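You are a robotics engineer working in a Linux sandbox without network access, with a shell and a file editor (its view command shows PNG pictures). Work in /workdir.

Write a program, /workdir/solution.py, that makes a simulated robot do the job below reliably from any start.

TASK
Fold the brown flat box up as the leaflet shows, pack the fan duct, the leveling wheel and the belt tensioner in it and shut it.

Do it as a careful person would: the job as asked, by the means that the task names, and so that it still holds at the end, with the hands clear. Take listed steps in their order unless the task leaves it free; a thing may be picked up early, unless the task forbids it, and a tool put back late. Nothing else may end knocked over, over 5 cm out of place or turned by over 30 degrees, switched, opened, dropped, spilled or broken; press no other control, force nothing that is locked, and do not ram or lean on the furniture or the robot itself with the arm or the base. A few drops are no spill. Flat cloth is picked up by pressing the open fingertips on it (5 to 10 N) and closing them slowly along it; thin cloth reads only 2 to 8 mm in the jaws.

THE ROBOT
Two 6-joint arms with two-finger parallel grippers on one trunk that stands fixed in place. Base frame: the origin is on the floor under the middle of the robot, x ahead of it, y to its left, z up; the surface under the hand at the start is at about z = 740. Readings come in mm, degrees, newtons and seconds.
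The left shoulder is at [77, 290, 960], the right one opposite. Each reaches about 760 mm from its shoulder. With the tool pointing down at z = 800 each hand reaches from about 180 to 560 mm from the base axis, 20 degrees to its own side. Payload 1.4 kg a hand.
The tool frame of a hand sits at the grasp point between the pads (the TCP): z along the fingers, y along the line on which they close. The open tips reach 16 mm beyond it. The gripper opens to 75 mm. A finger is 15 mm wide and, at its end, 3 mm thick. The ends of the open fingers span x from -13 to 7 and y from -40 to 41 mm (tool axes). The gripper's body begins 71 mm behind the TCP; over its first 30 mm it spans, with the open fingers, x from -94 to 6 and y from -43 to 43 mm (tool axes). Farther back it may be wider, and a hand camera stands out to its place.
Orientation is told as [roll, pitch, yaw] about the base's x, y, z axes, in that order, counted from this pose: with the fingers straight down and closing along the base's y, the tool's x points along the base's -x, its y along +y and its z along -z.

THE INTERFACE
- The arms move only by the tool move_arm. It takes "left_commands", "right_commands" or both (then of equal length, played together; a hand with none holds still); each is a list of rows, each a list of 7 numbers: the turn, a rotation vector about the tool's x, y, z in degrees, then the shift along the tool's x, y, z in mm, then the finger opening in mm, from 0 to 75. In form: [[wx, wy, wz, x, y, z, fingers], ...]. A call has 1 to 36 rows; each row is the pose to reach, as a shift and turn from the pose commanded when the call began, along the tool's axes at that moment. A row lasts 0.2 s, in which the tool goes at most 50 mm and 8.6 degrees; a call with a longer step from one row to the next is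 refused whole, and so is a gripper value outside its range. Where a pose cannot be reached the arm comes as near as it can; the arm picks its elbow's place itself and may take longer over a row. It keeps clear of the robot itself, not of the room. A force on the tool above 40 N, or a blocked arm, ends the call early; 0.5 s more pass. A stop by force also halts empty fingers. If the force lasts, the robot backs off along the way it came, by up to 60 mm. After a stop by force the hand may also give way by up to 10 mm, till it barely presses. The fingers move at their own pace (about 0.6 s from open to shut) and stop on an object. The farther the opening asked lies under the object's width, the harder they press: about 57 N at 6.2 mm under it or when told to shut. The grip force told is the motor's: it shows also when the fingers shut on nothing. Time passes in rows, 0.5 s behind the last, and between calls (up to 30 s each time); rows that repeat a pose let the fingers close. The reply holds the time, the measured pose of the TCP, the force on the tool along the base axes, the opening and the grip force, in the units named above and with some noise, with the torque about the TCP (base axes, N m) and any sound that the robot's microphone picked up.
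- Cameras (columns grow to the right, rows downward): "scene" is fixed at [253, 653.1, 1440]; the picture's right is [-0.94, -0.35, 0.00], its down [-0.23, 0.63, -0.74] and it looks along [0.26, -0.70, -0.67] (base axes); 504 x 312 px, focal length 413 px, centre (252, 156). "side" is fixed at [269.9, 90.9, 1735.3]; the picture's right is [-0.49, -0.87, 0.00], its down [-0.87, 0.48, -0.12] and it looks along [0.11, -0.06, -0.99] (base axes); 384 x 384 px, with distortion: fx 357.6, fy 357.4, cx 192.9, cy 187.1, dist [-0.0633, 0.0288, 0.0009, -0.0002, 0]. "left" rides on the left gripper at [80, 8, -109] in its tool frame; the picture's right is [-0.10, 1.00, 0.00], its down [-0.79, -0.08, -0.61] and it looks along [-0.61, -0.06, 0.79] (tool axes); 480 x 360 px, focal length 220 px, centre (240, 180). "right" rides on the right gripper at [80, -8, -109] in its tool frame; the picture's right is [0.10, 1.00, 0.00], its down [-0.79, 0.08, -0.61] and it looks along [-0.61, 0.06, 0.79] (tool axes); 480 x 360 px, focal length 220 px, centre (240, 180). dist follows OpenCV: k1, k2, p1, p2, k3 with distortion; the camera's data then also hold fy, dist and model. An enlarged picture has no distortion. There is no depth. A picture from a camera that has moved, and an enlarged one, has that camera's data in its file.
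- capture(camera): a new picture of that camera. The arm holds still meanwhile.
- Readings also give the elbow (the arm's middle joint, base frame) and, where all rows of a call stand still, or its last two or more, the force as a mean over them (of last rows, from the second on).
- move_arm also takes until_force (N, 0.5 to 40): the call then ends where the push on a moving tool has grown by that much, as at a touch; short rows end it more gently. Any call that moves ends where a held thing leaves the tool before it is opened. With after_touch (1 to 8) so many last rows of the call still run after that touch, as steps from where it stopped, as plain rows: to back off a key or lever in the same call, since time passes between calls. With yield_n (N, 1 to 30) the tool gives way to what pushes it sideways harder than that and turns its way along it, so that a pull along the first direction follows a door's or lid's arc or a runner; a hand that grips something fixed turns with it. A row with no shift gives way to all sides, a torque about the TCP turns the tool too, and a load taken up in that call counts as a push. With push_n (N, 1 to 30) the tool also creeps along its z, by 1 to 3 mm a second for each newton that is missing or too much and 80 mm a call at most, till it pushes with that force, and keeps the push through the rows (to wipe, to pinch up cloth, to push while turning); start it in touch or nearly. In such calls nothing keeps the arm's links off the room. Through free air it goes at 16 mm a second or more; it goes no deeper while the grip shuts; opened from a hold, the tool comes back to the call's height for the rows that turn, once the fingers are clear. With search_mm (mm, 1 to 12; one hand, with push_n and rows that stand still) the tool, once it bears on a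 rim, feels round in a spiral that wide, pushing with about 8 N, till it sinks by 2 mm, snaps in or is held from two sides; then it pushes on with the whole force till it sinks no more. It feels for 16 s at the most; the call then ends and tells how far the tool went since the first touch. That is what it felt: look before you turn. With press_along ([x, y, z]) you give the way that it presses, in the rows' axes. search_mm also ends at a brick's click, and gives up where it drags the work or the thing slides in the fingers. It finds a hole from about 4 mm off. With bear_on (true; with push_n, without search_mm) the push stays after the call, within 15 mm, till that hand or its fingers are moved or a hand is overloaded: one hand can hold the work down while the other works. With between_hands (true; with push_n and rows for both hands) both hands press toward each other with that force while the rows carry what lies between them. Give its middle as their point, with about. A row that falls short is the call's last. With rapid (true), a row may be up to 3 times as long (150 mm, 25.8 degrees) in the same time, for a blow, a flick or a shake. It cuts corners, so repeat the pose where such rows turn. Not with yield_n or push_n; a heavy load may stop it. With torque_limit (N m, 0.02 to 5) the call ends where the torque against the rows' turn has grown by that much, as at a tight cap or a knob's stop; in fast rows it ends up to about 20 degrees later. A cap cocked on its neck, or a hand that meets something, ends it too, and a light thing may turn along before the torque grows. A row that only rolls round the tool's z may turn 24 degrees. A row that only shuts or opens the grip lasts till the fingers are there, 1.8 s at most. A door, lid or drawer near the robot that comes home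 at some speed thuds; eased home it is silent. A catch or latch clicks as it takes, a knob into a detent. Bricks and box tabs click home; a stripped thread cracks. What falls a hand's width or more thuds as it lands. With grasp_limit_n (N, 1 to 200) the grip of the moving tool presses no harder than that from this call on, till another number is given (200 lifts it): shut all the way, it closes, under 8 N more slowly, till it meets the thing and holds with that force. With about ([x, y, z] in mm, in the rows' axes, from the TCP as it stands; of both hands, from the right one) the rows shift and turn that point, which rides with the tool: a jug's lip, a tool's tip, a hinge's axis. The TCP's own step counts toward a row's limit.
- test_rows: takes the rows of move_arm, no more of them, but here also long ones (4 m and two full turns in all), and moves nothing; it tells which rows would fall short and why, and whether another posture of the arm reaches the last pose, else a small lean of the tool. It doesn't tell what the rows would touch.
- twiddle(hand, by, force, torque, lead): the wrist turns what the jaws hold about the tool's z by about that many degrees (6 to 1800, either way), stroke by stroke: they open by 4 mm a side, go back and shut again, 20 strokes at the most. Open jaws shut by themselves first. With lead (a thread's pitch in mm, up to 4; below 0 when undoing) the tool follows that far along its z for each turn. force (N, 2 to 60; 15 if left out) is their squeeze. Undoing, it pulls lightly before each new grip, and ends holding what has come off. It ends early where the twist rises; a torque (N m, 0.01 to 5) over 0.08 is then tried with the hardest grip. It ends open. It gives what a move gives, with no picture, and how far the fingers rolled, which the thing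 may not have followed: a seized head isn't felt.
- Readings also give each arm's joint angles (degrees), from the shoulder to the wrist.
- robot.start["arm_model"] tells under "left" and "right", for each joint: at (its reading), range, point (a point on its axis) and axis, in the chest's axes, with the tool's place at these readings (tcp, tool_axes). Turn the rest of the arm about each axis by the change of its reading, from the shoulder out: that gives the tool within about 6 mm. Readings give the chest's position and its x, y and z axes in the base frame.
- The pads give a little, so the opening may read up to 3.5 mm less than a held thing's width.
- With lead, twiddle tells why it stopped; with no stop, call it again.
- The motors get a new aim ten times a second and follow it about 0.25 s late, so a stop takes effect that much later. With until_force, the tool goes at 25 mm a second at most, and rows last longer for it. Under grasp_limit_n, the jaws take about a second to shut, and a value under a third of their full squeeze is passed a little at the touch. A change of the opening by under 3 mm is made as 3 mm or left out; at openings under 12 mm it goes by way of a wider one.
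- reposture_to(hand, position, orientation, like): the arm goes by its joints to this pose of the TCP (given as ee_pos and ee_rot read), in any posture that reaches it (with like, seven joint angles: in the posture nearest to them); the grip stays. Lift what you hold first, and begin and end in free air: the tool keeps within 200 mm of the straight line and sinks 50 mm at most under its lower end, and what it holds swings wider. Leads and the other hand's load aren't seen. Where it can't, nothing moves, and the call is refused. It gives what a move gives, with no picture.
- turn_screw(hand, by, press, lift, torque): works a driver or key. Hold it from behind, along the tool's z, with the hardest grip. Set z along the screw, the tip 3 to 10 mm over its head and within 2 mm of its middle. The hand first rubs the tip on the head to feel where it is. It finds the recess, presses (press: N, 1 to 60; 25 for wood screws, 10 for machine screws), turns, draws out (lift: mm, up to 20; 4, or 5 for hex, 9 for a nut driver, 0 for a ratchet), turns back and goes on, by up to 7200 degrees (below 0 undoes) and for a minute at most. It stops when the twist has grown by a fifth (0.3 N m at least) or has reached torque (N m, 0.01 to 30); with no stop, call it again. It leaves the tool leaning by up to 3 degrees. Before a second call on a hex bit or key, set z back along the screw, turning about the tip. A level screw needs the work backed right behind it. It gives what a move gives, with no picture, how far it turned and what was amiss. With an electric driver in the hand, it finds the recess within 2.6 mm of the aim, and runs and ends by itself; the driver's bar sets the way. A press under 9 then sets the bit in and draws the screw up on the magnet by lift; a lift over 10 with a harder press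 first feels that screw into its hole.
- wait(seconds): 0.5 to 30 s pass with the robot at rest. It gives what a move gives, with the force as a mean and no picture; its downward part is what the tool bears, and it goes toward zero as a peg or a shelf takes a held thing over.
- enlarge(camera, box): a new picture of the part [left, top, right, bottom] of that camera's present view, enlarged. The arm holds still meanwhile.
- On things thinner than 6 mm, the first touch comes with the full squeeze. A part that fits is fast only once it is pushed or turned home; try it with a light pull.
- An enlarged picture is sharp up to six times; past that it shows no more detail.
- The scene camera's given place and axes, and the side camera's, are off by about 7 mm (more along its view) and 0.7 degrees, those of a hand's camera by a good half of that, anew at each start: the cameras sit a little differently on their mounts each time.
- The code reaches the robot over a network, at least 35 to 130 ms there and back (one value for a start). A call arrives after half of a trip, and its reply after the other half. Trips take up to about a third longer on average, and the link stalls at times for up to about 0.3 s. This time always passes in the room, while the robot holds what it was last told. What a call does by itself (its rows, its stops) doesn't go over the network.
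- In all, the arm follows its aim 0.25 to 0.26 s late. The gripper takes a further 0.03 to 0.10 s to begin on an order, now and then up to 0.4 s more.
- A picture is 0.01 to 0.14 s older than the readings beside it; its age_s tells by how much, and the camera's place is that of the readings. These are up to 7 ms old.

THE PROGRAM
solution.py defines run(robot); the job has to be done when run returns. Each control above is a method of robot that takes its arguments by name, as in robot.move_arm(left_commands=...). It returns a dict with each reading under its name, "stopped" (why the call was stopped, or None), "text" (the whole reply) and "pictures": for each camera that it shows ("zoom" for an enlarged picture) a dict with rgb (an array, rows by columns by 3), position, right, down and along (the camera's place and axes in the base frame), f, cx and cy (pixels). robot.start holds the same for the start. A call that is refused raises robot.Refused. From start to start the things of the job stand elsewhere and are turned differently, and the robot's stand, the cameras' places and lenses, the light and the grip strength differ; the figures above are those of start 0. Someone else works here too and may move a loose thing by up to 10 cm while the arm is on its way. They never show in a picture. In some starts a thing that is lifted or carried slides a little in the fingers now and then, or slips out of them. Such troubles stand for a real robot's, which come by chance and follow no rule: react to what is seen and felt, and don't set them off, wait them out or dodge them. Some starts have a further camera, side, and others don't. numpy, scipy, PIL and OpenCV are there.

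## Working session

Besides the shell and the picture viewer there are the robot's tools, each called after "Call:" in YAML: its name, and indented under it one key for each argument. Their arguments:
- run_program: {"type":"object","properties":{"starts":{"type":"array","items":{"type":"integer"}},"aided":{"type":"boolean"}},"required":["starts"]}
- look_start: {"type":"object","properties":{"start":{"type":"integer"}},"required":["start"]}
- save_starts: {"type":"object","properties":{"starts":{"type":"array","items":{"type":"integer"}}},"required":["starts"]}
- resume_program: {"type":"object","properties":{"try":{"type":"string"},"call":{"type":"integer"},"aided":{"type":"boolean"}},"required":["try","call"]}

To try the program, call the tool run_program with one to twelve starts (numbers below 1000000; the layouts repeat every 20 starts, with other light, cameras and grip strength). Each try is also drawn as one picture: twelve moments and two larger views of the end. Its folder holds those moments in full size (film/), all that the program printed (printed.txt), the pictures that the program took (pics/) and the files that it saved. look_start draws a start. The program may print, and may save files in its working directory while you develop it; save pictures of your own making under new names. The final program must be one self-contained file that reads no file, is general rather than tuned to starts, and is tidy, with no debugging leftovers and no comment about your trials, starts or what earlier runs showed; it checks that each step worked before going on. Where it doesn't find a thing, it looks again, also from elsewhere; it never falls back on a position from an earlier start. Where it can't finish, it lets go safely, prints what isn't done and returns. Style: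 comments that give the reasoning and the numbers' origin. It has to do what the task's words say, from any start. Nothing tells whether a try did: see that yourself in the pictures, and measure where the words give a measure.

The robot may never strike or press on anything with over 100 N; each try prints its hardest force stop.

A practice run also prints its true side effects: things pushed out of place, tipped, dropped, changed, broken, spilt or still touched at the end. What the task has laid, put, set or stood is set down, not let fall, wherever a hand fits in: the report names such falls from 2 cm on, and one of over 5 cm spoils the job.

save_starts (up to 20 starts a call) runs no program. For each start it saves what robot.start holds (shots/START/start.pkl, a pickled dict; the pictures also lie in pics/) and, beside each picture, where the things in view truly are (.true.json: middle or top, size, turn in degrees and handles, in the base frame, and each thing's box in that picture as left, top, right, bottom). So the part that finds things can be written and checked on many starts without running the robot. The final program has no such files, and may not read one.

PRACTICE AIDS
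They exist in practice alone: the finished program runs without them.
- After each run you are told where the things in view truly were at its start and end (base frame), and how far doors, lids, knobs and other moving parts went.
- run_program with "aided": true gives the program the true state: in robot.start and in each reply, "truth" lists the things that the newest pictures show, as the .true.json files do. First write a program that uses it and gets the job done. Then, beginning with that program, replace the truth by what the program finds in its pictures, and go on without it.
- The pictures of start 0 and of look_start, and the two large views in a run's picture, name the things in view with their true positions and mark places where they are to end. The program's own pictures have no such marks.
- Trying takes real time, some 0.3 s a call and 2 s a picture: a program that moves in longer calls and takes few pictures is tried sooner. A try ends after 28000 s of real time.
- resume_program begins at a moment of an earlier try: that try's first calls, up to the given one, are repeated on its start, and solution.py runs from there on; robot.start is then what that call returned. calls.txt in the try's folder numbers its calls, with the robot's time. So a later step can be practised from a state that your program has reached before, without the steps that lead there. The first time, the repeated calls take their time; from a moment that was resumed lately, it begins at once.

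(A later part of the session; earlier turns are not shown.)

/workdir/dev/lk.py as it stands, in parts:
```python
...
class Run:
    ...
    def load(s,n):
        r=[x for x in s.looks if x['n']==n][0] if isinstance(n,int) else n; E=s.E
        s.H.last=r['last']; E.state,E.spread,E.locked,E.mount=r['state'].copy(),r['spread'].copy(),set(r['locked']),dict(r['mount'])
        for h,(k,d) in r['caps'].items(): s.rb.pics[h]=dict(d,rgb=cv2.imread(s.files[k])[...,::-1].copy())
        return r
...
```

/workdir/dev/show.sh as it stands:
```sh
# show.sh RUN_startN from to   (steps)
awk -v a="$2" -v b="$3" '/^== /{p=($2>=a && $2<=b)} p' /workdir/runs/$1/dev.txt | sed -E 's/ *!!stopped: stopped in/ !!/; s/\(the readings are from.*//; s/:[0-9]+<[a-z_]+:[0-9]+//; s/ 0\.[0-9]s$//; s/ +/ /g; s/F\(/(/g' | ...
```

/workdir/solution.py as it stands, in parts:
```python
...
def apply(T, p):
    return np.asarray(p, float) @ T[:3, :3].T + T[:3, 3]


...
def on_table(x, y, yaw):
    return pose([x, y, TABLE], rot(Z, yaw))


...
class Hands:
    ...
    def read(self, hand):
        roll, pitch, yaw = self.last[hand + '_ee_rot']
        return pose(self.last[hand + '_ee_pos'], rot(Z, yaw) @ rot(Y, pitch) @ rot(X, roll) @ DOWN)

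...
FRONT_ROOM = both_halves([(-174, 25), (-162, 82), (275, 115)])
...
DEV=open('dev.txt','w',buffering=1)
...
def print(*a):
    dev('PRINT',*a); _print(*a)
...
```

```bash
cd /workdir; sed -n 300,580p src/g_job.py; cat src/h_run.py
```

```text
    def seat_tabs(self):
        """Press on the wall's top over both tabs till they click home."""
        def fingers(z, press=0.0):
            return self.aim('left', [-63, 0, z], leaning(X, 0, 180), -press * Z, 75)
        self.park('right')
        self.approach(left=lambda: fingers(100))
        self.cases = [LOCKED, {'front wall': 60, 'wall top': 60, 'inner wall': 30}]
        self.go({'left': self.landing(fingers, 8, 46)}, rest=2)
        for press in (16, 26):
            self.go({'left': [fingers(46, press - 4), fingers(46, press)]}, rest=2)
        self.go({'left': [fingers(52), fingers(110)]})
        self.look(['left'], slack=3)

    def lock_front(self):
        if not self.front_raised():
            self.front_up()
        if self.front_raised() and self.angles()['front wall'] < 82:
            self.hands.clicks = self.seatings = 0
            self.front_over()
        if self.angles()['front wall'] >= 82:
            self.seat_tabs()
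            self.seatings += 1

    def front_locked(self):
        """The wall stands, and both tabs have clicked; or, unheard, it has stayed up through three seatings."""
        return self.angles()['front wall'] >= 82 and self.seatings >= (1 if self.hands.clicks >= 2 else 3)

    # ---- back wall and lid

    def back_wall_up(self, place):
        """Tip the box up by its front wall, over the back crease: the lid stays on the table and bends up on it."""
        grip = tip_at([-63.2, 0, 22], leaning(Y, 15, -90))
        self.clear_away()
        self.take(grip)
        self.slide([self.cleared(place, BOX_ROOM)], BOX_ROOM)
        self.outcomes('back wall', (36, 15), 'lid')

        def tipped(a):
            hinge = pose([0, 0, -3 * min(a / 20, 1)]) @ inv(folded({'back wall': a})['back wall'])
            return self.at('left', hinge @ grip, 0)
        level = self.eyes.tool('left')
        try:
            self.go({'left': [tipped(a) for a in np.linspace(0, 84, 10)]}, mm=25, rest=1)
            self.wait(4)
        finally:        # whatever happens, the box is set down before it is let go
            reached = apart(level, self.eyes.tool('left'))[1]
            self.go({'left': [tipped(a) for a in np.linspace(reached, 0, 9)[1:]]}, mm=25, rest=1)
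        self.release(slack=8)

    def pinch(self, hand, name, tip, toward, flip):
        """Rows for a hand that holds a panel by its faces, with its tips at a point of the blank, from a side."""
        side = unit([*toward, 0])
        grip = tip_at([*tip, CARD / 2], frame(-side, flip * np.cross(Z, side)))

        def row(angles={}, back=0.0, gap=0.0):
            return self.at(hand, folded({**self.angles(), **angles})[name] @ backed(grip, back), gap)
        return row

    def twist(self, hand, pinch, peak, rest, seconds):
        """Bend a pinched panel to the peak angles, hold it, ease it back to about where it will rest, and let go."""
        def ramp(a, b, count):
            return [pinch({name: a[name] + (b[name] - a[name]) * (k + 1) / count for name in b}) for k in range(count)]
        self.go({hand: ramp(self.angles(), peak, 10)}, rest=1)
        self.wait(seconds)
        self.go({hand: ramp(peak, rest, 4) + [pinch(rest, gap=28)] * 2 + [pinch(rest, 60, 28)]}, mm=25)

    def wing_in(self, which, place):
        """The left hand turns the box so that the right one can roll a wing over, from the lid's free end."""
        s, name = SIDE[which], which + ' lid wing'
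        pinch = self.pinch('right', name, (198, s * 102), (0.966, s * 0.26), -s)
        if self.held is None:
            self.clear_away()
        self.carry(self.cleared(place, BOX_ROOM), BOX_ROOM)
        self.go({'left': [self.at('left', self.held, 0, -6 * Z)]}, rest=1)        # so the box lies flat
        self.approach(right=lambda: pinch(back=55, gap=45))
        self.outcomes(name, (90, 55, 10), 'back wall', 'lid', 'lid flap')
        self.go({'right': [pinch(gap=45), pinch()]}, mm=25, rest=2)
        self.twist('right', pinch, {name: 165, 'back wall': 41}, {name: 92, 'back wall': 39}, 5)
        # From there the wing is seen edge-on. Nearer the lid's middle, its edge shows against the table.
        self.go({'right': [(pose(self.eyes.box()[:3, 1] * -35 * s) @ self.hands.command['right'][0], 60)]})
        self.look(['right'], slack=6)

    def flap_in(self):
        """Fold the flap to about 62 degrees. Short of square, it presses on the front wall and holds the lid shut."""
        holder = self.holder('right', [-15, 10], [-1, 0.3, 0], 28, -90)
        pinch = self.pinch('left', 'lid flap', (248, 0), (1, 0), 1)
        self.approach(left=lambda: pinch(back=55, gap=45))
        self.approach(right=lambda: holder(70))
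        self.outcomes('lid flap', (62, 30, 0), 'back wall', 'lid')
        self.go({'right': self.landing(holder, 16)})
        self.go({'left': [pinch(gap=45), pinch()]}, mm=25, rest=2)
        self.twist('left', pinch, {'back wall': 16, 'lid': 0, 'lid flap': 116},
                   {'back wall': 33, 'lid': 0, 'lid flap': 62}, 3)
        self.go({'right': [holder(8), holder(70)]})
        self.look(slack=4)

    # ---- packing

    def packed(self, name):
        """Whether a part lies on the bottom, out of the way of the wings and the flap."""
        low, high = np.percentile(apply(inv(self.eyes.box()) @ self.places[name], PARTS[name].shape), (0, 100), axis=0)
        return low[0] > -50 and high[0] < 68 and low[1] > -74 and high[1] < 74

    def grasp(self, name):
        """The fingertips' place, the yaw and the lean with which the right hand takes a part across its width.

        The hand leans alike at the berth, so the part stays level. 15 degrees keep it off the lid, and at 38 its
        camera nears the table. Between them it leans just enough to reach.
        """
        part, place = PARTS[name], self.places[name]
        tip = apply(place, [*part.grip, 5])
        heading = np.degrees(np.arctan2(*(tip - self.hands.arm['right'].shoulder)[1::-1]))
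        yaw = heading if name == 'leveling wheel' else heading + (yaw_of(place) - heading + 90) % 180 - 90
        ends = pose(tip, rot(Z, yaw)), self.eyes.box() @ pose([*part.berth[:2], 35], rot(Z, part.berth[2]))
        for lean in range(15, 39):
            if all(self.reaches('right', tip_at(np.zeros(3), leaning(-X, lean)), T) for T in ends):
                break
        return tip, yaw, lean

    def hover(self, name):
        """Bring the right hand before a part, till it shows whole and where it was last seen."""
        for _ in range(5):
            tip, yaw, lean = self.grasp(name)
            grasp = tip_at(tip, rot(Z, yaw) @ leaning(-X, lean))
            self.travel(right=self.at('right', backed(grasp, 70), 75, box=np.eye(4)))
            last, found = self.places[name], part_in(self.eyes, self.eyes.snap('right')[0], name)
            if not found:
                self.find_part(name)
                continue
            self.places[name], whole = found
            turned = 0 if name == 'leveling wheel' else abs((yaw_of(inv(last) @ found[0]) + 90) % 180 - 90)
            if whole and apart(last, found[0])[0] < 15 and turned < 10:
                return
        raise Snag(f'the {name} does not show clearly')

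    def pack(self, name):
        """Take a part and set it down in its berth."""
        def source(up, gap, back=0.0):
            grasp = tip_at(tip + up * Z, rot(Z, yaw) @ leaning(-X, lean))
            return self.at('right', backed(grasp, back), gap, box=np.eye(4))

        def target(up, gap, shift=NO_FORCE):
            spot = offset + shift + [*part.berth[:2], CARD + 5 + up]
            return self.aim('right', spot, rot(Z, part.berth[2]) @ leaning(-X, lean), gap=gap)
        part = PARTS[name]
        self.park('left')
        self.hover(name)
        if self.packed(name):
            return
        tip, yaw, lean = self.grasp(name)
        offset = rot(Z, yaw_of(self.places[name]) - yaw + part.berth[2]) @ [*part.grip, 0]
        # A part travels low, and rises over the 46 mm wall only 130 mm before its berth.
        way = apply(inv(self.eyes.box()), tip) * [1, 1, 0] - [*part.berth[:2], 0]
        far = np.linalg.norm(way) > 170
        self.go({'right': [source(0, 75, back) for back in (30, 20, 13, 8, 4, 0)]}, mm=20, rest=1)
        self.go({'right': [source(0, 0)]}, rest=3, grasp_limit_n=30)
        self.go({'right': [source(28 if far else 56, 0)]}, mm=15)
        try:
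            if self.hands.gap('right') > 12:
                self.go({'right': [target(56, 0, 130 * unit(way) if far else way), target(56, 0)]}, mm=25, rest=1)
            if self.hands.gap('right') < 12:
                raise Snag(f'the {name} is not in the fingers')
            self.look()
            self.go({'right': [target(up, 0) for up in (56, 18, 12, 8, 5, 2, 0)]}, mm=12, rest=1)
        except Snag:
            if self.hands.gap('right') > 12:        # set it down where it is
                T = self.hands.read('right')
                self.go({'right': [(pose([*T[:2, 3], TABLE + TIP + 6], T[:3, :3]), 0)]}, mm=10, until_force=8)
            raise
        gap = self.hands.gap('right') + 12
        self.go({'right': [target(0, gap)] * 2 + [target(30, gap), target(85, 75)]}, mm=20, grasp_limit_n=200)
        self.look(slack=6)
        self.find_part(name)

    # ---- shutting

    def lid_shut(self):
        angles = self.angles()
        return angles['back wall'] > 78 and angles['back wall'] + angles['lid'] > 172

    def shut(self):
        """The left hand brings the lid down, and the right fingers, standing on the front wall, guide its flap in."""
        def heel(x, z, lean, press=0.0):
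            """The right fingertips, by the corner on which they stand."""
            R = leaning(-X, lean, 180)
            return self.aim('right', [x, 0, z] + 5 * R[:, 0], R, -press * Z, 55)

        def corner(wall, lid, back=0.0, up=0.0, push=0.0):
            """The left fingers behind the lid's free end. They keep 50 mm aside, clear of the right hand's camera."""
            end = apply(panel_frame('lid', {'back wall': wall, 'lid': lid}), [123, -50, 0])
            return self.aim('left', end + [7 + back, 0, up - 22], leaning(X, 8, -90), -push * X)

        def face(wall, lid, push, lean=52, off=2):
            """The left fingertips on the lid's outer face, 100 mm from its crease."""
            P = panel_frame('lid', {'back wall': wall, 'lid': lid})
            R = leaning([*cos_sin(-30), 0], lean, np.interp(lean, [15, 42], [-90, -130]))
            return self.aim('left', apply(P, [100, -50, -off]), R, push * P[:3, 2])
        self.park('left')
        x = self.foothold - 4
        self.approach(right=lambda: heel(x, 85, 36))
        for attempt in range(3):
            self.go({'right': self.landing(lambda z, n=0: heel(x, z, 36, n), 16, 46)[2 * bool(attempt):]}, rest=1)
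            self.look(['right'], slack=2)
            miss = self.foothold - self.tip('right')[0]
            if abs(miss) < 2.2 or attempt == 2:
                break
            x += np.clip(0.8 * miss, -6, 6)
        wall, lid = self.angles()['back wall'], self.angles()['lid']
        if wall + lid < 100:
            self.approach(left=lambda: corner(wall, lid, 18, 60))
            way = [corner(wall + (75 - wall) * s, lid + max(12 - lid, 0) * s, push=2) for s in np.linspace(0.2, 1, 5)]
            way = [corner(wall, lid, 18), corner(wall, lid), *way,
                   face(85, max(lid, 20), 2, 15), face(90, max(lid, 30), 2, 27)]
        else:       # it has been down before
            self.approach(left=lambda: face(wall, lid, 0, 42, 50))
            way = [face(wall, lid, 0, 42)]
        self.cases = [{'back wall': a, 'lid': b, 'lid flap': c}
                      for a, b, c in ((88, 94, 86), (82, 72, 65), (80, 52, 62), (62, 35, 62), (48, 15, 62))]
        self.go({'left': way + [face(90, max(lid, 45), 2, 42), face(90, 64, 2)]}, mm=16)
        # The flap's edge now lies on the right fingers. As they stand up, they push it over the inside of the box.
        self.go({'right': [heel(x, 46, lean, 16) for lean in (31, 24, 17, 8, 0)]}, deg=3, rest=1)
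        for push in (7, 11, 16, 20):
            with suppress(Snag):        # the edge may come free with a jolt that stops the move
                self.go({'left': [face(90, 74, push - 3), face(90, 80, push)]}, mm=4, rest=2)
            # The left tip is 95 mm high while the edge sticks on the fingers, and 76 mm if it stands on the wall.
            height = self.tip('left')[2]
            if height < 69:
                break
            self.go({'right': [heel(x, 46, lean, 16) for lean in (6, -3, 0)]}, deg=3)
        if height < 69:
            self.go({'left': [face(90, 82, 4)]}, mm=6)
        else:
            self.foothold += 2 * (height < 85)
            self.go({'left': [face(90, 64, 0), face(85, 45, 0, 42, 25)]}, mm=8)
        self.go({'right': [heel(x, 46, 8, 8), heel(x, 47, 12), heel(x - 10, 53, 18), heel(x - 45, 85, 30)]}, mm=10)
        if height < 69:
            for lid, push in ((88, 7), (92, 12)):
                self.go({'left': [face(90, lid, push)]}, mm=3, rest=2)
            self.wait(3)
            self.go({'left': [face(90, 92, 6)] + [face(90, lid, 0) for lid in (86, 76, 60)]}, mm=5)
        self.go({'left': [(pose([0, 0, 70]) @ self.hands.command['left'][0], 0)]})
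        # Only a view from the side tells how far down the lid has stayed.
        self.park('right')
        self.travel(left=self.aim('left', [0, 110, 140], leaning(Y, 0, -90), gap=75))
        self.wait(3)
        self.look(slack=4)

    # ---- all of it

    def steps(self):
        """Each step as (what, check, action, and where the box must lie for it)."""
        def over(name, angle):
            return lambda: self.angles()[name] > angle
        # The stand overhangs the table up to x = 168, and the blank's front edge must rise clear of it.
        flat = (352, 120, 0), FLAT_ROOM
        turned, last = ((368, 160, 84), FRONT_ROOM), ((370, 135, 108), BOX_ROOM)
        for h in HANDS[::-1]:
            yield f'start the {h} side', partial(self.started, h), partial(self.start_side, h), *flat
        for h in HANDS[::-1]:
            yield f'fold the {h} side up', over(h + ' side', 68), partial(self.side_up, h), *flat
        for end, least in (('back', 68), ('front', 61)):
            for h in HANDS[::-1]:
                yield f'fold the {h} {end} ear in', over(f'{h} {end} ear', least), partial(self.ear_in, h, end), *turned
        yield 'start the front wall', lambda: self.front_edge()[2] > 10.5, self.start_front, *turned
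        yield 'raise the front wall', self.front_raised, self.front_up, *turned
        yield 'lock the front wall', self.front_locked, self.lock_front, (356, 152, 84), WALL_ROOM
        self.eyes.lock(LOCKED)
        yield 'fold the back wall up', over('back wall', 27), partial(self.back_wall_up, (355, 140, 90))
        for h, place in zip(HANDS, ((420, 260, 242), (455, 250, 266))):
            yield f'fold the {h} wing in', over(h + ' lid wing', 82), partial(self.wing_in, h, place)
        yield 'fold the flap in', over('lid flap', 46), self.flap_in, *last
        for name in PARTS:
            yield f'pack the {name}', partial(self.packed, name), partial(self.pack, name), *last
        yield 'shut the lid', self.lid_shut, self.shut, *last


def run(robot):
    job = Job(robot)
    try:
        job.survey()
        for step in job.steps():
            job.achieve(*step)
        print('The box is folded, packed and shut.')
    except (Trouble, Snag, robot.Refused) as trouble:
        print(f'Not done: {trouble}. The steps after it are left undone.')
        job.let_go()
    for hand in HANDS:
        with suppress(Snag, robot.Refused):
            job.park(hand)
```

```bash
cd /workdir; sh dev/show.sh 072_start21 2 4 200 | head -90
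```

```text
== 2 fold the right side up (call 40)
 41 60 travel L(2 16 71) g0 (0 0 1) R(-0 -140 68) g0 (-1 -0 -1) 
 43 LOOK lr [sc 168 n 222 sh 0.80 su 1] at(350 119 1) err(3 -6 1)
 44 64 side_up:1206 L(-2 16 -1) g0 (0 3 21) R(-1 -119 8) g0 (-2 -2 1) 
 45 67 steer R(-2 -87 36) g0 (1 -5 -2) | RS 84 BW 4
 46 68 steer R(-2 -59 28) g0 (5 3 2) | RS 136 RBE -4 RFE -2
 47 70 steer R(-1 -58 24) g0 (3 -3 8) | RS 140 RBE -9 RFE -9
 48 70 steer R(-1 -58 23) g0 (-1 -5 10) | RS 142 RBE -15 RFE -15
 49 74 side_up:1212 L(-2 17 -1) g0 (2 3 21) R(-1 -58 22) g0 (-2 -4 10) | RBE -20 RFE -20
 50 76 side_up:1213 L(-3 18 -1) g0 (3 0 22) R(-1 -115 66) g0 (-0 -1 -2) | RS 83 RFE -6 RBE -6
 51 78 side_up:1215 L(-3 16 67) g0 (-0 0 -3) 
 53 LOOK lr [sc 181 n 222 sh 0.82 su 2] at(351 118 1) err(4 -7 1) RS 82/83 RFE -6/-6 RBE -4/-6
== 3 fold the left side up (call 53)
 54 81 travel L(1 140 70) g0 (-0 -1 1) R(1 -17 70) g0 (-7 -5 1) 
 56 LOOK rl [sc 207 n 235 sh 0.88 su 3] at(350 119 1) err(3 -6 1)
 57 85 side_up:1206 L(-1 121 6) g0 (1 2 -0) R(-0 -19 1) g0 (0 -5 26) 
 58 87 steer L(0 89 31) g0 (-2 5 1) | LS 82
 59 88 steer L(0 70 26) g0 (4 4 0) | LS 121 LBE -3
 60 89 steer L(-0 65 21) g0 (-0 4 8) | LS 136 LFE -4
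 61 90 steer L(-1 64 20) g0 (1 7 10) | LS 138 LBE -8 LFE -8
 62 94 side_up:1212 L(-1 64 20) g0 (0 7 8) R(0 -19 0) g0 (-2 -7 26) | LBE -10 LFE -10
 63 96 side_up:1213 L(-1 115 68) g0 (1 -1 -0) R(0 -20 -1) g0 (-1 -3 26) | LS 80 LBE -1 LFE -0
 64 98 side_up:1215 R(-2 -15 65) g0 (0 -0 -0) 
 66 LOOK lr [sc 218 n 233 sh 0.90 su 1] at(350 120 1) err(3 -5 1) LS 79/80 LFE -5/-0 LBE -1/-1
== 4 fold the right back ear in (call 66)
 67 102 travel R(-18 -290 189) g75 (5 3 1) 
 69 103 travel L(-1 97 77) g40 (2 0 -2) 
 70 LOOK l [sc 184 n 179 sh 0.91 su 1] at(350 120 1) err(3 -5 1) LW 7/1
 71 106 take L(0 87 27) g2 (-2 -0 0) 
 72 110 slide L(-62 48 29) g2 (4 1 1) | box(373 161 83 0) LS 78 duct(411 -96 753 -30 0) wheel(476 -143 753 -36 0) tensioner(541 -190 753 -44 0)
 73 112 release L(-0 99 89) g30 (0 0 -2) | box(373 160 83 0)
 74 LOOK l [sc 202 n 189 sh 0.95 su 1] at(375 157 84) err(-2 -2 1) LW 7/1
 75 117 travel L(88 -110 76) g0 (-1 10 0) R(-50 13 72) g0 (-6 6 0) 
 77 LOOK rl [sc 295 n 312 sh 0.92 su 5] at(375 157 84) err(-3 -2 1)
 78 121 ear_in:1251 L(87 -98 14) g0 (-1 -1 0) R(-51 13 0) g0 (-3 1 14) | box(373 161 83 0)
 79 123 steer L(83 -56 16) g0 (1 -4 -1) | box(372 161 84 0) RBE 66 RS 87
 80 125 steer L(54 -55 18) g0 (1 -2 -1) | RBE 122 RS 80
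 81 126 steer L(42 -66 17) g0 (2 -4 -2) | RBE 148 RS 78
 82 129 ear_in:1254 L(42 -66 17) g0 (0 -2 -1) R(-50 13 0) g0 (-1 2 14) | box(373 161 84 0)
 83 132 ear_in:1258 L(133 -44 92) g0 (-2 4 -1) R(-50 15 67) g0 (5 -3 -2) | box(372 161 84 0) RBE 85
 85 LOOK lr [sc 313 n 325 sh 0.93 su 2] at(375 158 85) err(-3 -3 1) RS 81/77 RBE 84/85
```

```bash
cd /workdir; ls runs/072_start21 runs/072_start21/film; ls runs/072_start21/pics | head -40; sh dev/show.sh 072_start21 0 1 220 | head -50; cat src/z_dev.py
```

```text
runs/072_start21:
calls.txt
ck_0.pkl
ck_1.pkl
ck_10.pkl
ck_11.pkl
ck_12.pkl
ck_13.pkl
ck_14.pkl
ck_15.pkl
ck_16.pkl
ck_17.pkl
ck_18.pkl
ck_2.pkl
ck_3.pkl
ck_4.pkl
ck_5.pkl
ck_6.pkl
ck_7.pkl
ck_8.pkl
ck_9.pkl
dev.txt
film
film.png
log.pkl
pics
printed.txt
solution.py
start.pkl

runs/072_start21/film:
00_0s.png
01_23s.png
02_56s.png
03_85s.png
04_110s.png
05_140s.png
06_188s.png
07_236s.png
08_300s.png
09_378s.png
10_498s.png
11_592s.png
000_left.json
000_left.png
000_right.json
000_right.png
000_scene.json
000_scene.png
000_side.json
000_side.png
001_left.json
001_left.png
002_right.json
002_right.png
004_right.json
004_right.png
008_left.json
008_left.png
009_right.json
009_right.png
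010_right.json
010_right.png
012_left.json
012_left.png
013_right.json
013_right.png
020_left.json
020_left.png
021_right.json
021_right.png
023_right.json
023_right.png
024_left.json
024_left.png
034_left.json
034_left.png
035_right.json
035_right.png
037_left.json
037_left.png
038_right.json
038_right.png
== 0 start the right side (call 8)
 10 9 travel L(2 94 70) g0 (1 1 2) R(16 -95 73) g0 (-3 -4 2) 
 12 LOOK lr [sc 246 n 262 sh 0.95 su 4] at(332 144 -15) err(5 -5 1)
 13 13 drag L(0 97 2) g0 (-2 -0 13) R(16 -97 2) g0 (1 -1 15) 
 14 15 drag L(0 75 3) g0 (3 7 13) R(63 -105 2) g0 (-7 -2 13) | box(346 129 -3 0)
 15 16 drag L(0 71 3) g0 (-0 5 12) R(73 -105 2) g0 (-8 -1 14) | box(350 125 0 0)
 16 18 drag L(-1 97 69) g0 (4 0 -2) R(13 -97 68) g0 (-1 -1 -1) | box(350 127 0 0)
 18 LOOK lr [sc 244 n 264 sh 0.93 su 1] at(353 122 1) err(3 -5 1)
 19 19 travel L(-1 117 73) g50 (0 -0 -1) R(-0 -97 68) g0 (4 1 -1) 
 21 LOOK rl [sc 249 n 274 sh 0.92 su 0] at(353 121 1) err(3 -6 1)
 22 23 start_side:1177 L(0 114 6) g50 (0 0 6) R(1 -99 1) g0 (-1 -2 26) 
 23 25 start_side:1178 L(2 96 6) g50 (1 12 3) R(0 -97 2) g0 (-1 -5 25) 
 24 30 start_side:1179 L(1 16 167) g50 (-1 8 6) | box(349 99 0 49) RS 49 LS 17 BW 16 FW 7 RW 7
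 25 33 start_side:1180 R(0 -97 2) g0 (-1 -5 26) 
 26 36 start_side:1181 L(-2 116 58) g50 (-0 1 -3) | box(349 125 0 13) RS 13 LS 6 BW 4 FW 3 RW 2
 27 38 start_side:1182 L(-3 117 73) g50 (-0 1 -1) R(-3 -97 68) g0 (0 0 -1) | box(349 126 0 0) RS 19 FW 1
 29 LOOK lr [sc 235 n 261 sh 0.91 su 2] at(352 121 1) err(3 -5 1) LS 3/6 RS 17/19 RW 4/2
== 1 start the left side (call 29)
 30 40 travel L(-0 96 71) g0 (-2 -1 1) R(-0 -141 68) g0 (1 1 -0) 
 32 LOOK lr [sc 228 n 256 sh 0.91 su 2] at(352 121 1) err(3 -5 1)
 33 44 start_side:1177 L(-1 99 -0) g0 (-1 -0 21) R(1 -137 8) g0 (-0 -0 0) | box(349 126 0 3) LS 3
 34 45 start_side:1178 L(-1 96 -0) g0 (2 4 21) R(-1 -106 9) g0 (-1 -5 2) | box(349 126 0 0) LS 0 RS 37
 35 50 start_side:1179 R(-3 -24 152) g0 (-5 -6 -2) | box(348 157 -1 52) RS 35 LS 51 BW 19 LW 7
 36 53 start_side:1180 L(-2 96 -0) g0 (2 5 21) 
 37 56 start_side:1181 R(0 -139 53) g0 (3 1 -2) | box(348 129 0 18) LS 18 RS 25 BW 6 FW 3
 38 58 start_side:1182 L(-2 94 70) g0 (3 0 -3) R(-1 -140 65) g0 (-0 0 -0) | box(347 125 0 0) LS 20 FW 0 LW 2
 40 LOOK lr [sc 215 n 247 sh 0.89 su 4] at(351 120 1) err(4 -5 1) LS 16/20 LW 8/2 RS 22/25


# ================================================================ DEV ONLY
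import pickle, sys, time, traceback
np.set_printoptions(precision=1, suppress=True, linewidth=250)
SHORT={'left side':'LS','right side':'RS','front wall':'FW','wall top':'WT','inner wall':'IW','back wall':'BW','lid':'LID','lid flap':'LF','left front ear':'LFE','right front ear':'RFE','left back ear':'LBE','right back ear':'RBE','left lid wing':'LW','right lid wing':'RW'}
DEV=open('dev.txt','w',buffering=1)
def dev(*a): DEV.write(' '.join(str(x) for x in a)+'\n')
_print=print
def print(*a):
    dev('PRINT',*a); _print(*a)
def slim(r): return {a:b for a,b in r.items() if a not in ('pictures','truth','text','arm_model')}
def i3(v): return '(%s)'%' '.join('%.0f'%x for x in v)
def caller():
    f=sys._getframe(2); out=[]
    while f:
        n=f.f_code.co_name
        if n=='achieve' or n=='run': break
        if n not in ('go','wait','snap','call','<listcomp>','<lambda>','dev_look','dev_part'): out.append('%s:%d'%(n,f.f_lineno))
        f=f.f_back
    return '<'.join(out[:1]+out[1:][-1:])
class Spy:
    def __init__(s, robot, start):
        s.r, s.start, s.Refused = robot, start, robot.Refused
        s.n, s.log, s.angles, s.box, s.things, s.job, s.shown, s.tilt, s.looks = 0, [], {}, None, {}, None, {}, 0, []
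        s.note(robot.start); s.last = robot.start; s.caps={}
    def note(s, r):
        s.fresh = []
        for t in r.get('truth') or []:
            s.things[t['name']] = t
            if 'now' in t and t['name'][15:] in SHORT: s.angles[t['name'][15:]] = t['now']; s.fresh.append(t['name'][15:])
            if t['name'] == 'brown flat box': s.box = on_table(*t['centre'][:2], t['yaw'] + 90); s.tilt = t['tilt']
    def changes(s):
        o=''
        if s.box is not None:
            b=np.r_[s.box[:2,3],yaw_of(s.box),s.tilt]
            if np.abs(b-s.shown.get('box',0)).max()>0.9: o+=' box%s'%i3(b); s.shown['box']=b
        for k in s.fresh:
            if abs(s.angles[k]-s.shown.get(k,0))>1.9: o+=' %s %.0f'%(SHORT[k],s.angles[k]); s.shown[k]=s.angles[k]
        for k in PARTS:
            if k in s.things:
                t=s.things[k]; b=np.r_[t['centre'],t['yaw']+90,t['tilt']]
                if np.abs(b-s.shown.get(k,0)).max()>1.5: o+=' %s%s'%(k.split()[1],i3(b)); s.shown[k]=b
        return o
    def __getattr__(s, k):
        f = getattr(s.r, k)
        def call(**kw):
            who=caller(); r = f(**kw); s.n += 1; s.note(r); o=''
            if 'left_ee_pos' in r: s.last = r
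            if k=='capture': s.caps[kw['camera']]=(s.n,{a:b for a,b in r['pictures'][kw['camera']].items() if a!='rgb'})
            else:
                j=s.job; keep=j.hands.last; j.hands.last=r
                for h in HANDS:
                    if h+'_commands' in kw or (k=='wait' and j.tip(h)[2]<140):
                        o+=' %s%s g%.0f F%s'%(h[0].upper(),i3(j.tip(h)),r[h+'_finger_gap'],i3(j.eyes.box()[:3,:3].T@r[h+'_force']))
                j.hands.last=keep
                for key in r:
                    if key=='heard' or 'out of reach' in key or (key=='stopped' and r[key]): o+=' !!%s: %s'%(key,str(r[key])[:150])
            c=s.changes()
            s.log.append(dict(n=s.n, call=k, kw=kw, who=who, last=slim(s.last), angles=dict(s.angles), box=s.box, state=s.job.eyes.state.copy()))
            if k!='capture' or c: dev('%3d %3.0f'%(s.n,s.last['time_s']),who,o,'|'+c if c else '')
            return r
        return call
_look,_best,_part=Eyes.look,Eyes.best_fit,part_in
def dev_best(E,*a):
    f=_best(E,*a); E.fits.append(f); return f
def dev_look(E,hands,cases=({},),slack=1.0,stray=(132,48)):
    s=E.robot; E.fits=[]; t=time.process_time()
    rec=dict(hands=list(hands),cases=cases,slack=slack,stray=stray,state=E.state.copy(),spread=E.spread.copy(),locked=set(E.locked),mount=dict(E.mount),last=slim(E.hands.last))
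    ok=_look(E,hands,cases,slack,stray)
    rec.update(caps={h:s.caps[h] for h in hands},angles=dict(s.angles),fresh=list(s.fresh),box=s.box,n=s.n,ok=ok,after=E.state.copy(),things={k:s.things.get(k) for k in PARTS}); s.looks.append(rec)
    o=' '.join('[sc %.0f n %.0f sh %.2f su %.0f]'%(f.score,f.found,f.share,f.surprise) for f in (E.fits[:1]+[max(E.fits[1:],key=lambda f:f.score)] if len(E.fits)>1 else E.fits))
    o+=' at%s'%i3(E.state[:3])
    if s.box is not None:
        d=inv(s.box)@E.box(); o+=' err%s'%i3(np.r_[d[:2,3],yaw_of(d)])
    for k,a in E.angles().items():
        if k in s.angles and abs(a-s.angles[k])>5 and k in s.fresh or k in cases[0]: o+=' %s %.0f/%.0f'%(SHORT[k],a,s.angles.get(k,np.nan))
    dev('%3d     LOOK'%s.n,''.join(h[0] for h in hands),'' if ok else 'FAILED',o,'%.1fs'%(time.process_time()-t))
    return ok
def dev_part(E,p,name):
    r=_part(E,p,name); s=E.robot; t=s.things.get(name)
    if r:
        o=i3(np.r_[r[0][:3,3],yaw_of(r[0])])
        if t: o+=' true%s'%i3(np.r_[t['centre'],t['yaw']+90])
        if s.box is not None: o+=' inbox%s'%i3((inv(E.box())@r[0])[:3,3])
    dev('%3d     PART'%s.n,p.hand[0],name,o+' whole %d'%r[1] if r else None)
    return r
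Eyes.look,Eyes.best_fit,part_in=dev_look,dev_best,dev_part
def run(robot):
    ck=pickle.load(open('/workdir/runs/%s/ck_%s.pkl'%RESUME,'rb')) if RESUME else None
    start=ck['start'] if ck else robot.start
    if not ck: pickle.dump({k:v for k,v in start.items() if k!='text'},open('start.pkl','wb'))
    spy=Spy(robot,start); j=spy.job=Job(spy); H,E=j.hands,j.eyes
    def save(k):
        pickle.dump(dict(start={a:b for a,b in start.items() if a not in('text','truth')},spy={a:getattr(spy,a) for a in ('n','angles','box','things','shown','tilt')},x0=x0,
            H=dict(last=slim(H.last),command=H.command,clicks=H.clicks),latest={h:H.arm[h].latest for h in HANDS},
            E={a:getattr(E,a) for a in ('state','spread','locked','mount')},
            j={a:b for a,b in vars(j).items() if a not in ('hands','eyes','go','wait','angles')}),open('ck_%d.pkl'%k,'wb'))
    try:
        if ck:
            vars(spy).update(ck['spy']); x0=E.state[0]=ck['x0']
        else:
            j.survey(); x0=E.state[0]; dev('mount',{h:(inv(E.given_mount[h])@E.mount[h])[:3,3] for h in HANDS},'tray',len(j.tray))
        for k,step in enumerate(j.steps()):
            if ck and k<RESUME[1]: continue
            if ck and k==RESUME[1]:
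                vars(H).update(ck['H']); vars(E).update(ck['E']); vars(j).update(ck['j'])
                for h in HANDS: H.arm[h].latest=ck['latest'][h]
            save(k); dev('== %d %s (call %d)'%(k,step[0],spy.n))
            j.achieve(*step)
            if k==STOP: break
        else:
            print('The box is folded, packed and shut.')
    except (Trouble, Snag, robot.Refused) as trouble:
        print(f'Not done: {trouble}.')
        j.let_go()
    except Exception:
        print(traceback.format_exc())
    try:
        for hand in HANDS:
            with suppress(Snag, robot.Refused):
                j.park(hand)
        spy.wait(seconds=2)
    finally:
        dev('END',{SHORT[k]:round(v) for k,v in spy.angles.items()})
        pickle.dump(dict(log=spy.log,looks=spy.looks),open('log.pkl','wb'))
```

```bash
cd /workdir; cat src/c_box.py src/e_parts.py
```

```text
# ---------------------------------------------------------------- the box
# Box frame: origin on the table under the middle of the bottom, x toward the lid, z up.
# The outlines (mm) were measured in close pictures of the flat blank.

CARD = 3.0
SCOOP = 7.0         # height of a fingertip that slips under a raised edge; any lower, it may jam on the table


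def both_halves(half):
    return half + [(x, -y) for x, y in half[::-1]]


def blank():
    """name: (parent, point on the crease, direction from the crease to the free edge, outline)."""
    panels = {
        'bottom': (None, (0, 0), (1, 0), both_halves([(-66.5, 81.5), (66.5, 81.5)])),
        'front wall': ('bottom', (-66.5, 0), (-1, 0), both_halves([(-109.7, 83), (-66.5, 83)])),
        'wall top': ('front wall', (-109.7, 0), (-1, 0), both_halves([(-116.2, 79), (-109.7, 79)])),
        'inner wall': ('wall top', (-116.2, 0), (-1, 0), both_halves(
            [(-158, 28), (-160.5, 28), (-160.5, 61), (-158, 61), (-158, 77), (-116.2, 79)])),
        'back wall': ('bottom', (66.5, 0), (1, 0), both_halves([(66.5, 81.5), (110, 81.5)])),
        'lid': ('back wall', (110, 0), (1, 0), both_halves([(110, 77), (233, 77)])),
        'lid flap': ('lid', (233, 0), (1, 0), both_halves([(233, 71.5), (268, 60)])),
    }
    for hand, s in zip(HANDS, (1, -1)):
        def mirrored(*points):
            return [(x, s * y) for x, y in points][::s]
        side = hand + ' side'
        panels[side] = ('bottom', (0, s * 81.5), (0, s), mirrored((-63, 81.5), (-63, 125), (63.3, 125), (63.3, 81.5)))
        panels[hand + ' front ear'] = (side, (-63, s * 104), (-1, 0), mirrored(
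            (-119.5, 85), (-119.5, 113), (-101.5, 123), (-63, 123), (-63, 85)))
        panels[hand + ' back ear'] = (side, (63.3, s * 104), (1, 0), mirrored(
            (63.3, 85), (63.3, 123), (95, 123), (114, 112), (114, 85)))
        panels[hand + ' lid wing'] = ('lid', (171.5, s * 77), (0, s), mirrored(
            (117, 77), (124, 92), (138, 104), (156, 111.5), (213.5, 111.5), (226, 77)))
    return panels


PANELS = blank()
CREASES = [name for name in PANELS if name != 'bottom']


def crease_frame(name):
    """In the flat blank: origin on the crease, x toward the free edge, z out of the inner face."""
    _, point, out, _ = PANELS[name]
    return pose([*point, CARD / 2], frame(Z, [*out, 0]))


CREASE_FRAME = {name: crease_frame(name) for name in PANELS}


def folded(angles):
    """For each panel, the motion from its place in the flat blank to its place at these angles."""
    motion = {'bottom': np.eye(4)}
    for name in CREASES:
        C = CREASE_FRAME[name]
        motion[name] = motion[PANELS[name][0]] @ C @ pose(R=turn(-Y * angles.get(name, 0.0))) @ inv(C)
    return motion


def panel_frame(name, angles):
    """The crease frame of a panel, carried along to where the panel stands at these angles."""
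    return folded(angles)[name] @ CREASE_FRAME[name]


def bending(crease, angles, panel, r, off, moment):
    """A point r along a panel and off behind it, and the force there that gives the crease this moment (N mm)."""
    point = apply(panel_frame(panel, angles), [r, 0, -off])
    C = panel_frame(crease, angles)
    axis, radius = -C[:3, 1], point - C[:3, 3]
    radius -= axis * (radius @ axis)
    return point, moment * np.cross(axis, radius) / (radius @ radius)


def bearing(crease, angles, panel, edge, r, R, moment):
    """Tip, axes and force of a finger that bends a crease from behind a panel, with its tip r along the panel.

    A finger that stands steeper than the panel bears on the panel's edge instead of with its tip.
    """
    P = panel_frame(panel, angles)
    out, _, inward = -R[:, 2] @ P[:3, :3]
    slope = np.clip(inward / max(out, 0.1) + 0.17, 0, 1)        # 0.17 is the finger's own taper
    force = bending(crease, angles, panel, np.interp(slope, [0, 0.2], [r, edge]), 0, moment)[1]
    force -= P[:3, 0] * np.linalg.norm(force) * slope * 0.6
    tip = apply(P, [r, 0, -4 - (edge - r) * slope])
    tip[2] = max(tip[2], SCOOP)
    return tip, R, force


# ---------------------------------------------------------------- seeing the parts
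# A part is told by its colour (lowest and highest hue, least saturation; the table counts as white), and placed
# by its shape: the corners, in mm, of the convex body round it, measured in close pictures. It is gripped at
# `grip` in that frame, and set down at `berth` (x, y, yaw in the box): 10 mm and more clear of the walls, along
# which the lid's wings and flap go.

Part = namedtuple('Part', 'colour shape grip berth')
PARTS = {
    'fan duct': Part((160, 200, 0.14),
                     block((-21.5, 3.3), (-23.3, 23.3), (0, 19)) + block((21.5,), (-13, 13), (0, 19)),
                     (-8, 0), (24, 35, 0)),
    'leveling wheel': Part((-25, 14, 0.2),
                           [(*(22.5 * np.array(cos_sin(a))), z) for a in range(0, 360, 15) for z in (0, 18)],
                           (0, 0), (22, -33, -30)),
    'belt tensioner': Part((39, 62, 0.33),
                           block((-12, 12), (-27, 27), (0, 18)),
                           (0, 0), (-21, 0, 0)),
}
COMPASS = np.array([cos_sin(a) for a in range(0, 360, 15)])


def within_work(points):
    """Whether points lie on the part of the table that the arms work on."""
    return (points[..., 0] > 180) & (points[..., 0] < 720) & (np.abs(points[..., 1]) < 420)


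def part_mask(picture, name):
    low, high, least = PARTS[name].colour
    mask = (picture.hue > low) & (picture.hue < high) & (picture.saturation > least) & (picture.light > -2.2)
    return cv2.medianBlur(np.uint8(mask), 3)


def part_in(eyes, picture, name):
    """The pose of a part's underside, and whether all of it is in view; None if the picture does not show it."""
    part, camera = PARTS[name], eyes.camera(picture, eyes.state)
    mask = part_mask(picture, name)
    count, labels = cv2.connectedComponents(cv2.dilate(mask, np.ones((7, 7))))
    blobs = []
    for k in range(1, count):
        pixels = np.argwhere((labels == k) & (mask > 0))[:, ::-1]
        middle = picture.ground(camera, pixels.mean(0, keepdims=True), 15)[0]
        area = len(pixels) * (picture.project(camera, middle)[1] / picture.f) ** 2
        if within_work(middle) and 200 < area < 4000:       # mm2; the parts show 700 to 2300
            blobs.append((area, pixels, middle))
    if not blobs:
        return None
    _, pixels, middle = max(blobs, key=lambda blob: blob[0])
    # The shape is fitted to how far the blob reaches each way, but for the ways in which it may be cut off.
    reach = pixels @ COMPASS.T
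    beyond = pixels[reach.argmax(0)] + 3 * COMPASS
    hidden = np.isfinite(cast(camera[:3, 3], picture.rays(camera, beyond), eyes.hands_in(picture, eyes.state))).any(1)
    free = picture.holds(beyond, 1) & ~hidden

    def placed(v):
        return pose([*v[:2], TABLE + 3.5], rot(Z, v[2]))        # the tray's floor is 4 mm high, the card 3 mm

    def misfit(v):
        shown = picture.project(camera, apply(placed(v), part.shape))[0] @ COMPASS.T
        return np.r_[(shown.max(0) - reach.max(0))[free], (v[:2] - middle[:2]) / 20]
    fits = [least_squares(misfit, [*middle[:2], yaw], loss='soft_l1') for yaw in range(0, 360, 60)]
    return placed(min(fits, key=lambda fit: fit.cost).x), free.mean() > 0.85


def tray_in(eyes, picture, near):
    """Points (x, y) all over the dark tray round this place, as far as the picture shows it."""
    camera = eyes.camera(picture, eyes.state)
    rows, columns = np.mgrid[2:picture.light.shape[0]:4, 2:picture.light.shape[1]:4]
    pixels = np.c_[columns.ravel(), rows.ravel()]
    points = picture.ground(camera, pixels, 5)[:, :2]
    off = np.linalg.norm(points - near, axis=1)
    dark = (picture.light[rows, columns] < -0.48) & (picture.brown[rows, columns] < BROWN / 2)
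    dark = dark.ravel() & (off < 200)
    dark &= np.isinf(cast(camera[:3, 3], picture.rays(camera, pixels), eyes.hands_in(picture, eyes.state))).all(1)
    dark = cv2.morphologyEx(np.uint8(dark).reshape(rows.shape), cv2.MORPH_OPEN, np.ones((3, 3)))
    labels = cv2.connectedComponents(dark)[1].ravel()
    return points[np.isin(labels, labels[(off < 70) & (labels > 0)])]
```

View /workdir/runs/072_start21/film/04_110s.png

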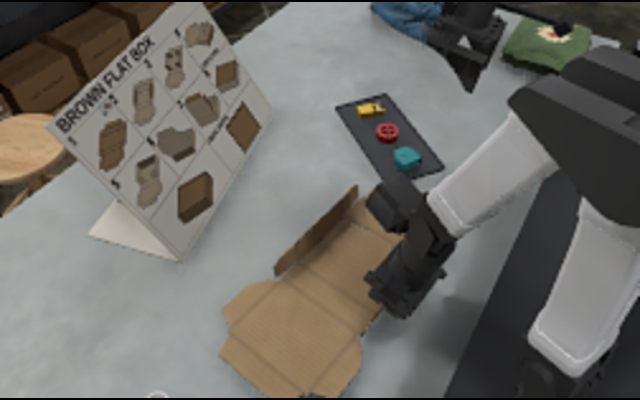

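```bash
cd /workdir; cat > dev/tray_ck.py <<'E'
import pickle,sys,numpy as np,cv2
exec(open('/workdir/solution.py').read().split('# ================================================================ DEV ONLY')[0])
run=sys.argv[1]
im=np.full((900,900,3),255,np.uint8)
def px(p): return (int(450-p[1]*1.2),int(900-p[0]*1.2))
for k,col in zip(sys.argv[2:],((255,0,0),(0,160,0),(0,0,255))):
    ck=pickle.load(open(f'/workdir/runs/{run}/ck_{k}.pkl','rb'))
    for p in ck['j']['tray']: cv2.circle(im,px(p),1,col,-1)
    b=on_table(*ck['E']['state'][:3])
    for room in (FRONT_ROOM,):
        P=apply(b,np.c_[room,np.zeros(len(room))]); cv2.polylines(im,[np.int32([px(p) for p in P])],True,col)
    print(k,ck['E']['state'][:3],len(ck['j']['tray']),ck['j']['tray'].min(0),ck['j']['tray'].max(0))
    for n,t in ck['spy']['things'].items():
        if 'tray' in n: print(n,{a:t[a] for a in t if a in('centre','size','yaw')})
cv2.imwrite('/tmp/t.png',im)
E
python3 dev/tray_ck.py 072_start21 4 5
```

```text
4 [349.85543188 119.82275155   1.16487125] 1775 [ 290.88171564 -246.92808176] [573.47910022 -35.7052339 ]
spares tray {'centre': [425.0, -132.0, 744.0], 'size': [130.0, 260.0, 9.0], 'yaw': -112.0}
5 [374.58231383 157.61720236  84.76637452] 1779 [ 286.4242332  -246.92808176] [573.47910022 -35.7052339 ]
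spares tray {'centre': [425.0, -132.0, 744.0], 'size': [130.0, 260.0, 9.0], 'yaw': -112.0}
```

View /tmp/t.png

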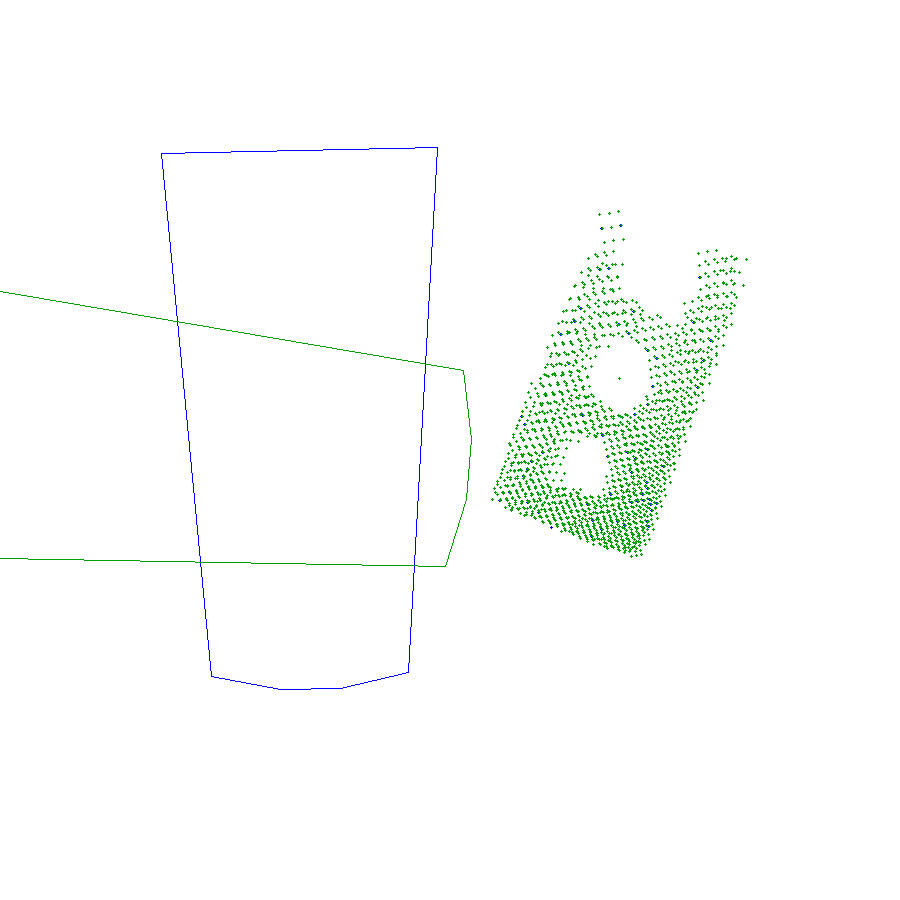

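View /workdir/runs/072_start21/film/03_85s.png

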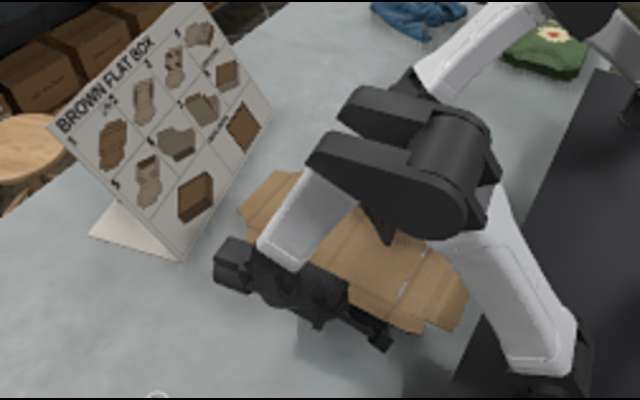

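```bash
cd /workdir; python3 - <<'E'
import pickle,numpy as np
np.set_printoptions(precision=1,suppress=True,linewidth=200)
L=pickle.load(open('runs/072_start21/log.pkl','rb'))['log']
for e in L:
    if e['n'] in (71,72,73):
        print(e['n'],e['call'],e['last']['left_ee_pos'],e['last']['left_ee_rot'],e['last']['left_force'])
        for k,v in e['kw'].items():
            print(k, np.array(v))
E
ls runs/072_start21/pics | grep -E '^06[0-9]|^07'; cat runs/072_start21/printed.txt | head -20
```

```text
71 move_arm [347.2, 211.5, 781.8] [-11.8, -3.9, -2.0] [-1.8, -0.2, 0.4]
left_commands [[ 0.1  0.   0.2  0.5 -0.1 18.3 40. ]
 [ 0.2  0.   0.3  0.9 -0.2 36.6 40. ]
 [ 0.4  0.1  0.5  1.4 -0.3 54.8 40. ]
 [ 0.4  0.1  0.5  1.4 -0.3 54.8  0. ]
 [ 0.4  0.1  0.5  1.4 -0.3 54.8  0. ]
 [ 0.4  0.1  0.5  1.4 -0.3 54.8  0. ]]
72 move_arm [278.6, 165.3, 788.6] [-15.9, 0.8, 81.2] [3.9, 1.1, 0.6]
left_commands [[ -0.1  -1.   -5.1   7.    0.7  -0.9   0. ]
 [ -0.1  -2.  -10.2  13.9   1.3  -1.8   0. ]
 [ -0.2  -3.1 -15.3  20.9   2.   -2.6   0. ]
 [ -0.3  -4.1 -20.4  27.8   2.7  -3.5   0. ]
 [ -0.3  -5.1 -25.5  33.7   0.5  -3.8   0. ]
 [ -0.3  -6.1 -30.6  39.5  -1.7  -4.1   0. ]
 [ -0.4  -7.1 -35.7  45.3  -3.8  -4.4   0. ]
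 [ -0.4  -8.2 -40.8  51.1  -6.   -4.7   0. ]
 [ -0.4  -9.1 -45.9  54.9 -10.5  -4.4   0. ]
 [ -0.3 -10.1 -51.   58.7 -15.   -4.1   0. ]
 [ -0.3 -11.  -56.1  62.5 -19.5  -3.8   0. ]
 [ -0.3 -12.  -61.2  66.3 -24.   -3.5   0. ]
 [ -0.2 -12.9 -66.3  67.5 -29.8  -2.7   0. ]
 [ -0.2 -13.8 -71.5  68.7 -35.7  -1.9   0. ]
 [ -0.2 -14.6 -76.6  69.9 -41.6  -1.1   0. ]
 [ -0.1 -15.5 -81.7  71.1 -47.5  -0.3   0. ]
 [ -0.1 -15.5 -81.7  71.1 -47.5  -0.3   0. ]]
73 move_arm [266.3, 165.7, 848.7] [-14.5, 0.4, 81.0] [-0.3, 0.3, -1.8]
left_commands [[ -0.   -0.   -0.    0.    0.    0.   30. ]
 [ -0.   -0.   -0.    0.    0.    0.   30. ]
 [ -0.    0.   -0.1   1.   -3.2 -21.   30. ]
 [ -0.    0.   -0.2   2.   -6.4 -42.1  30. ]
 [ -0.    0.   -0.3   3.   -9.6 -63.1  30. ]]
064_left.json
064_left.png
065_right.json
065_right.png
067_right.json
067_right.png
068_left.json
068_left.png
pack the leveling wheel: the leveling wheel is not in the fingers
The box is folded, packed and shut.
```

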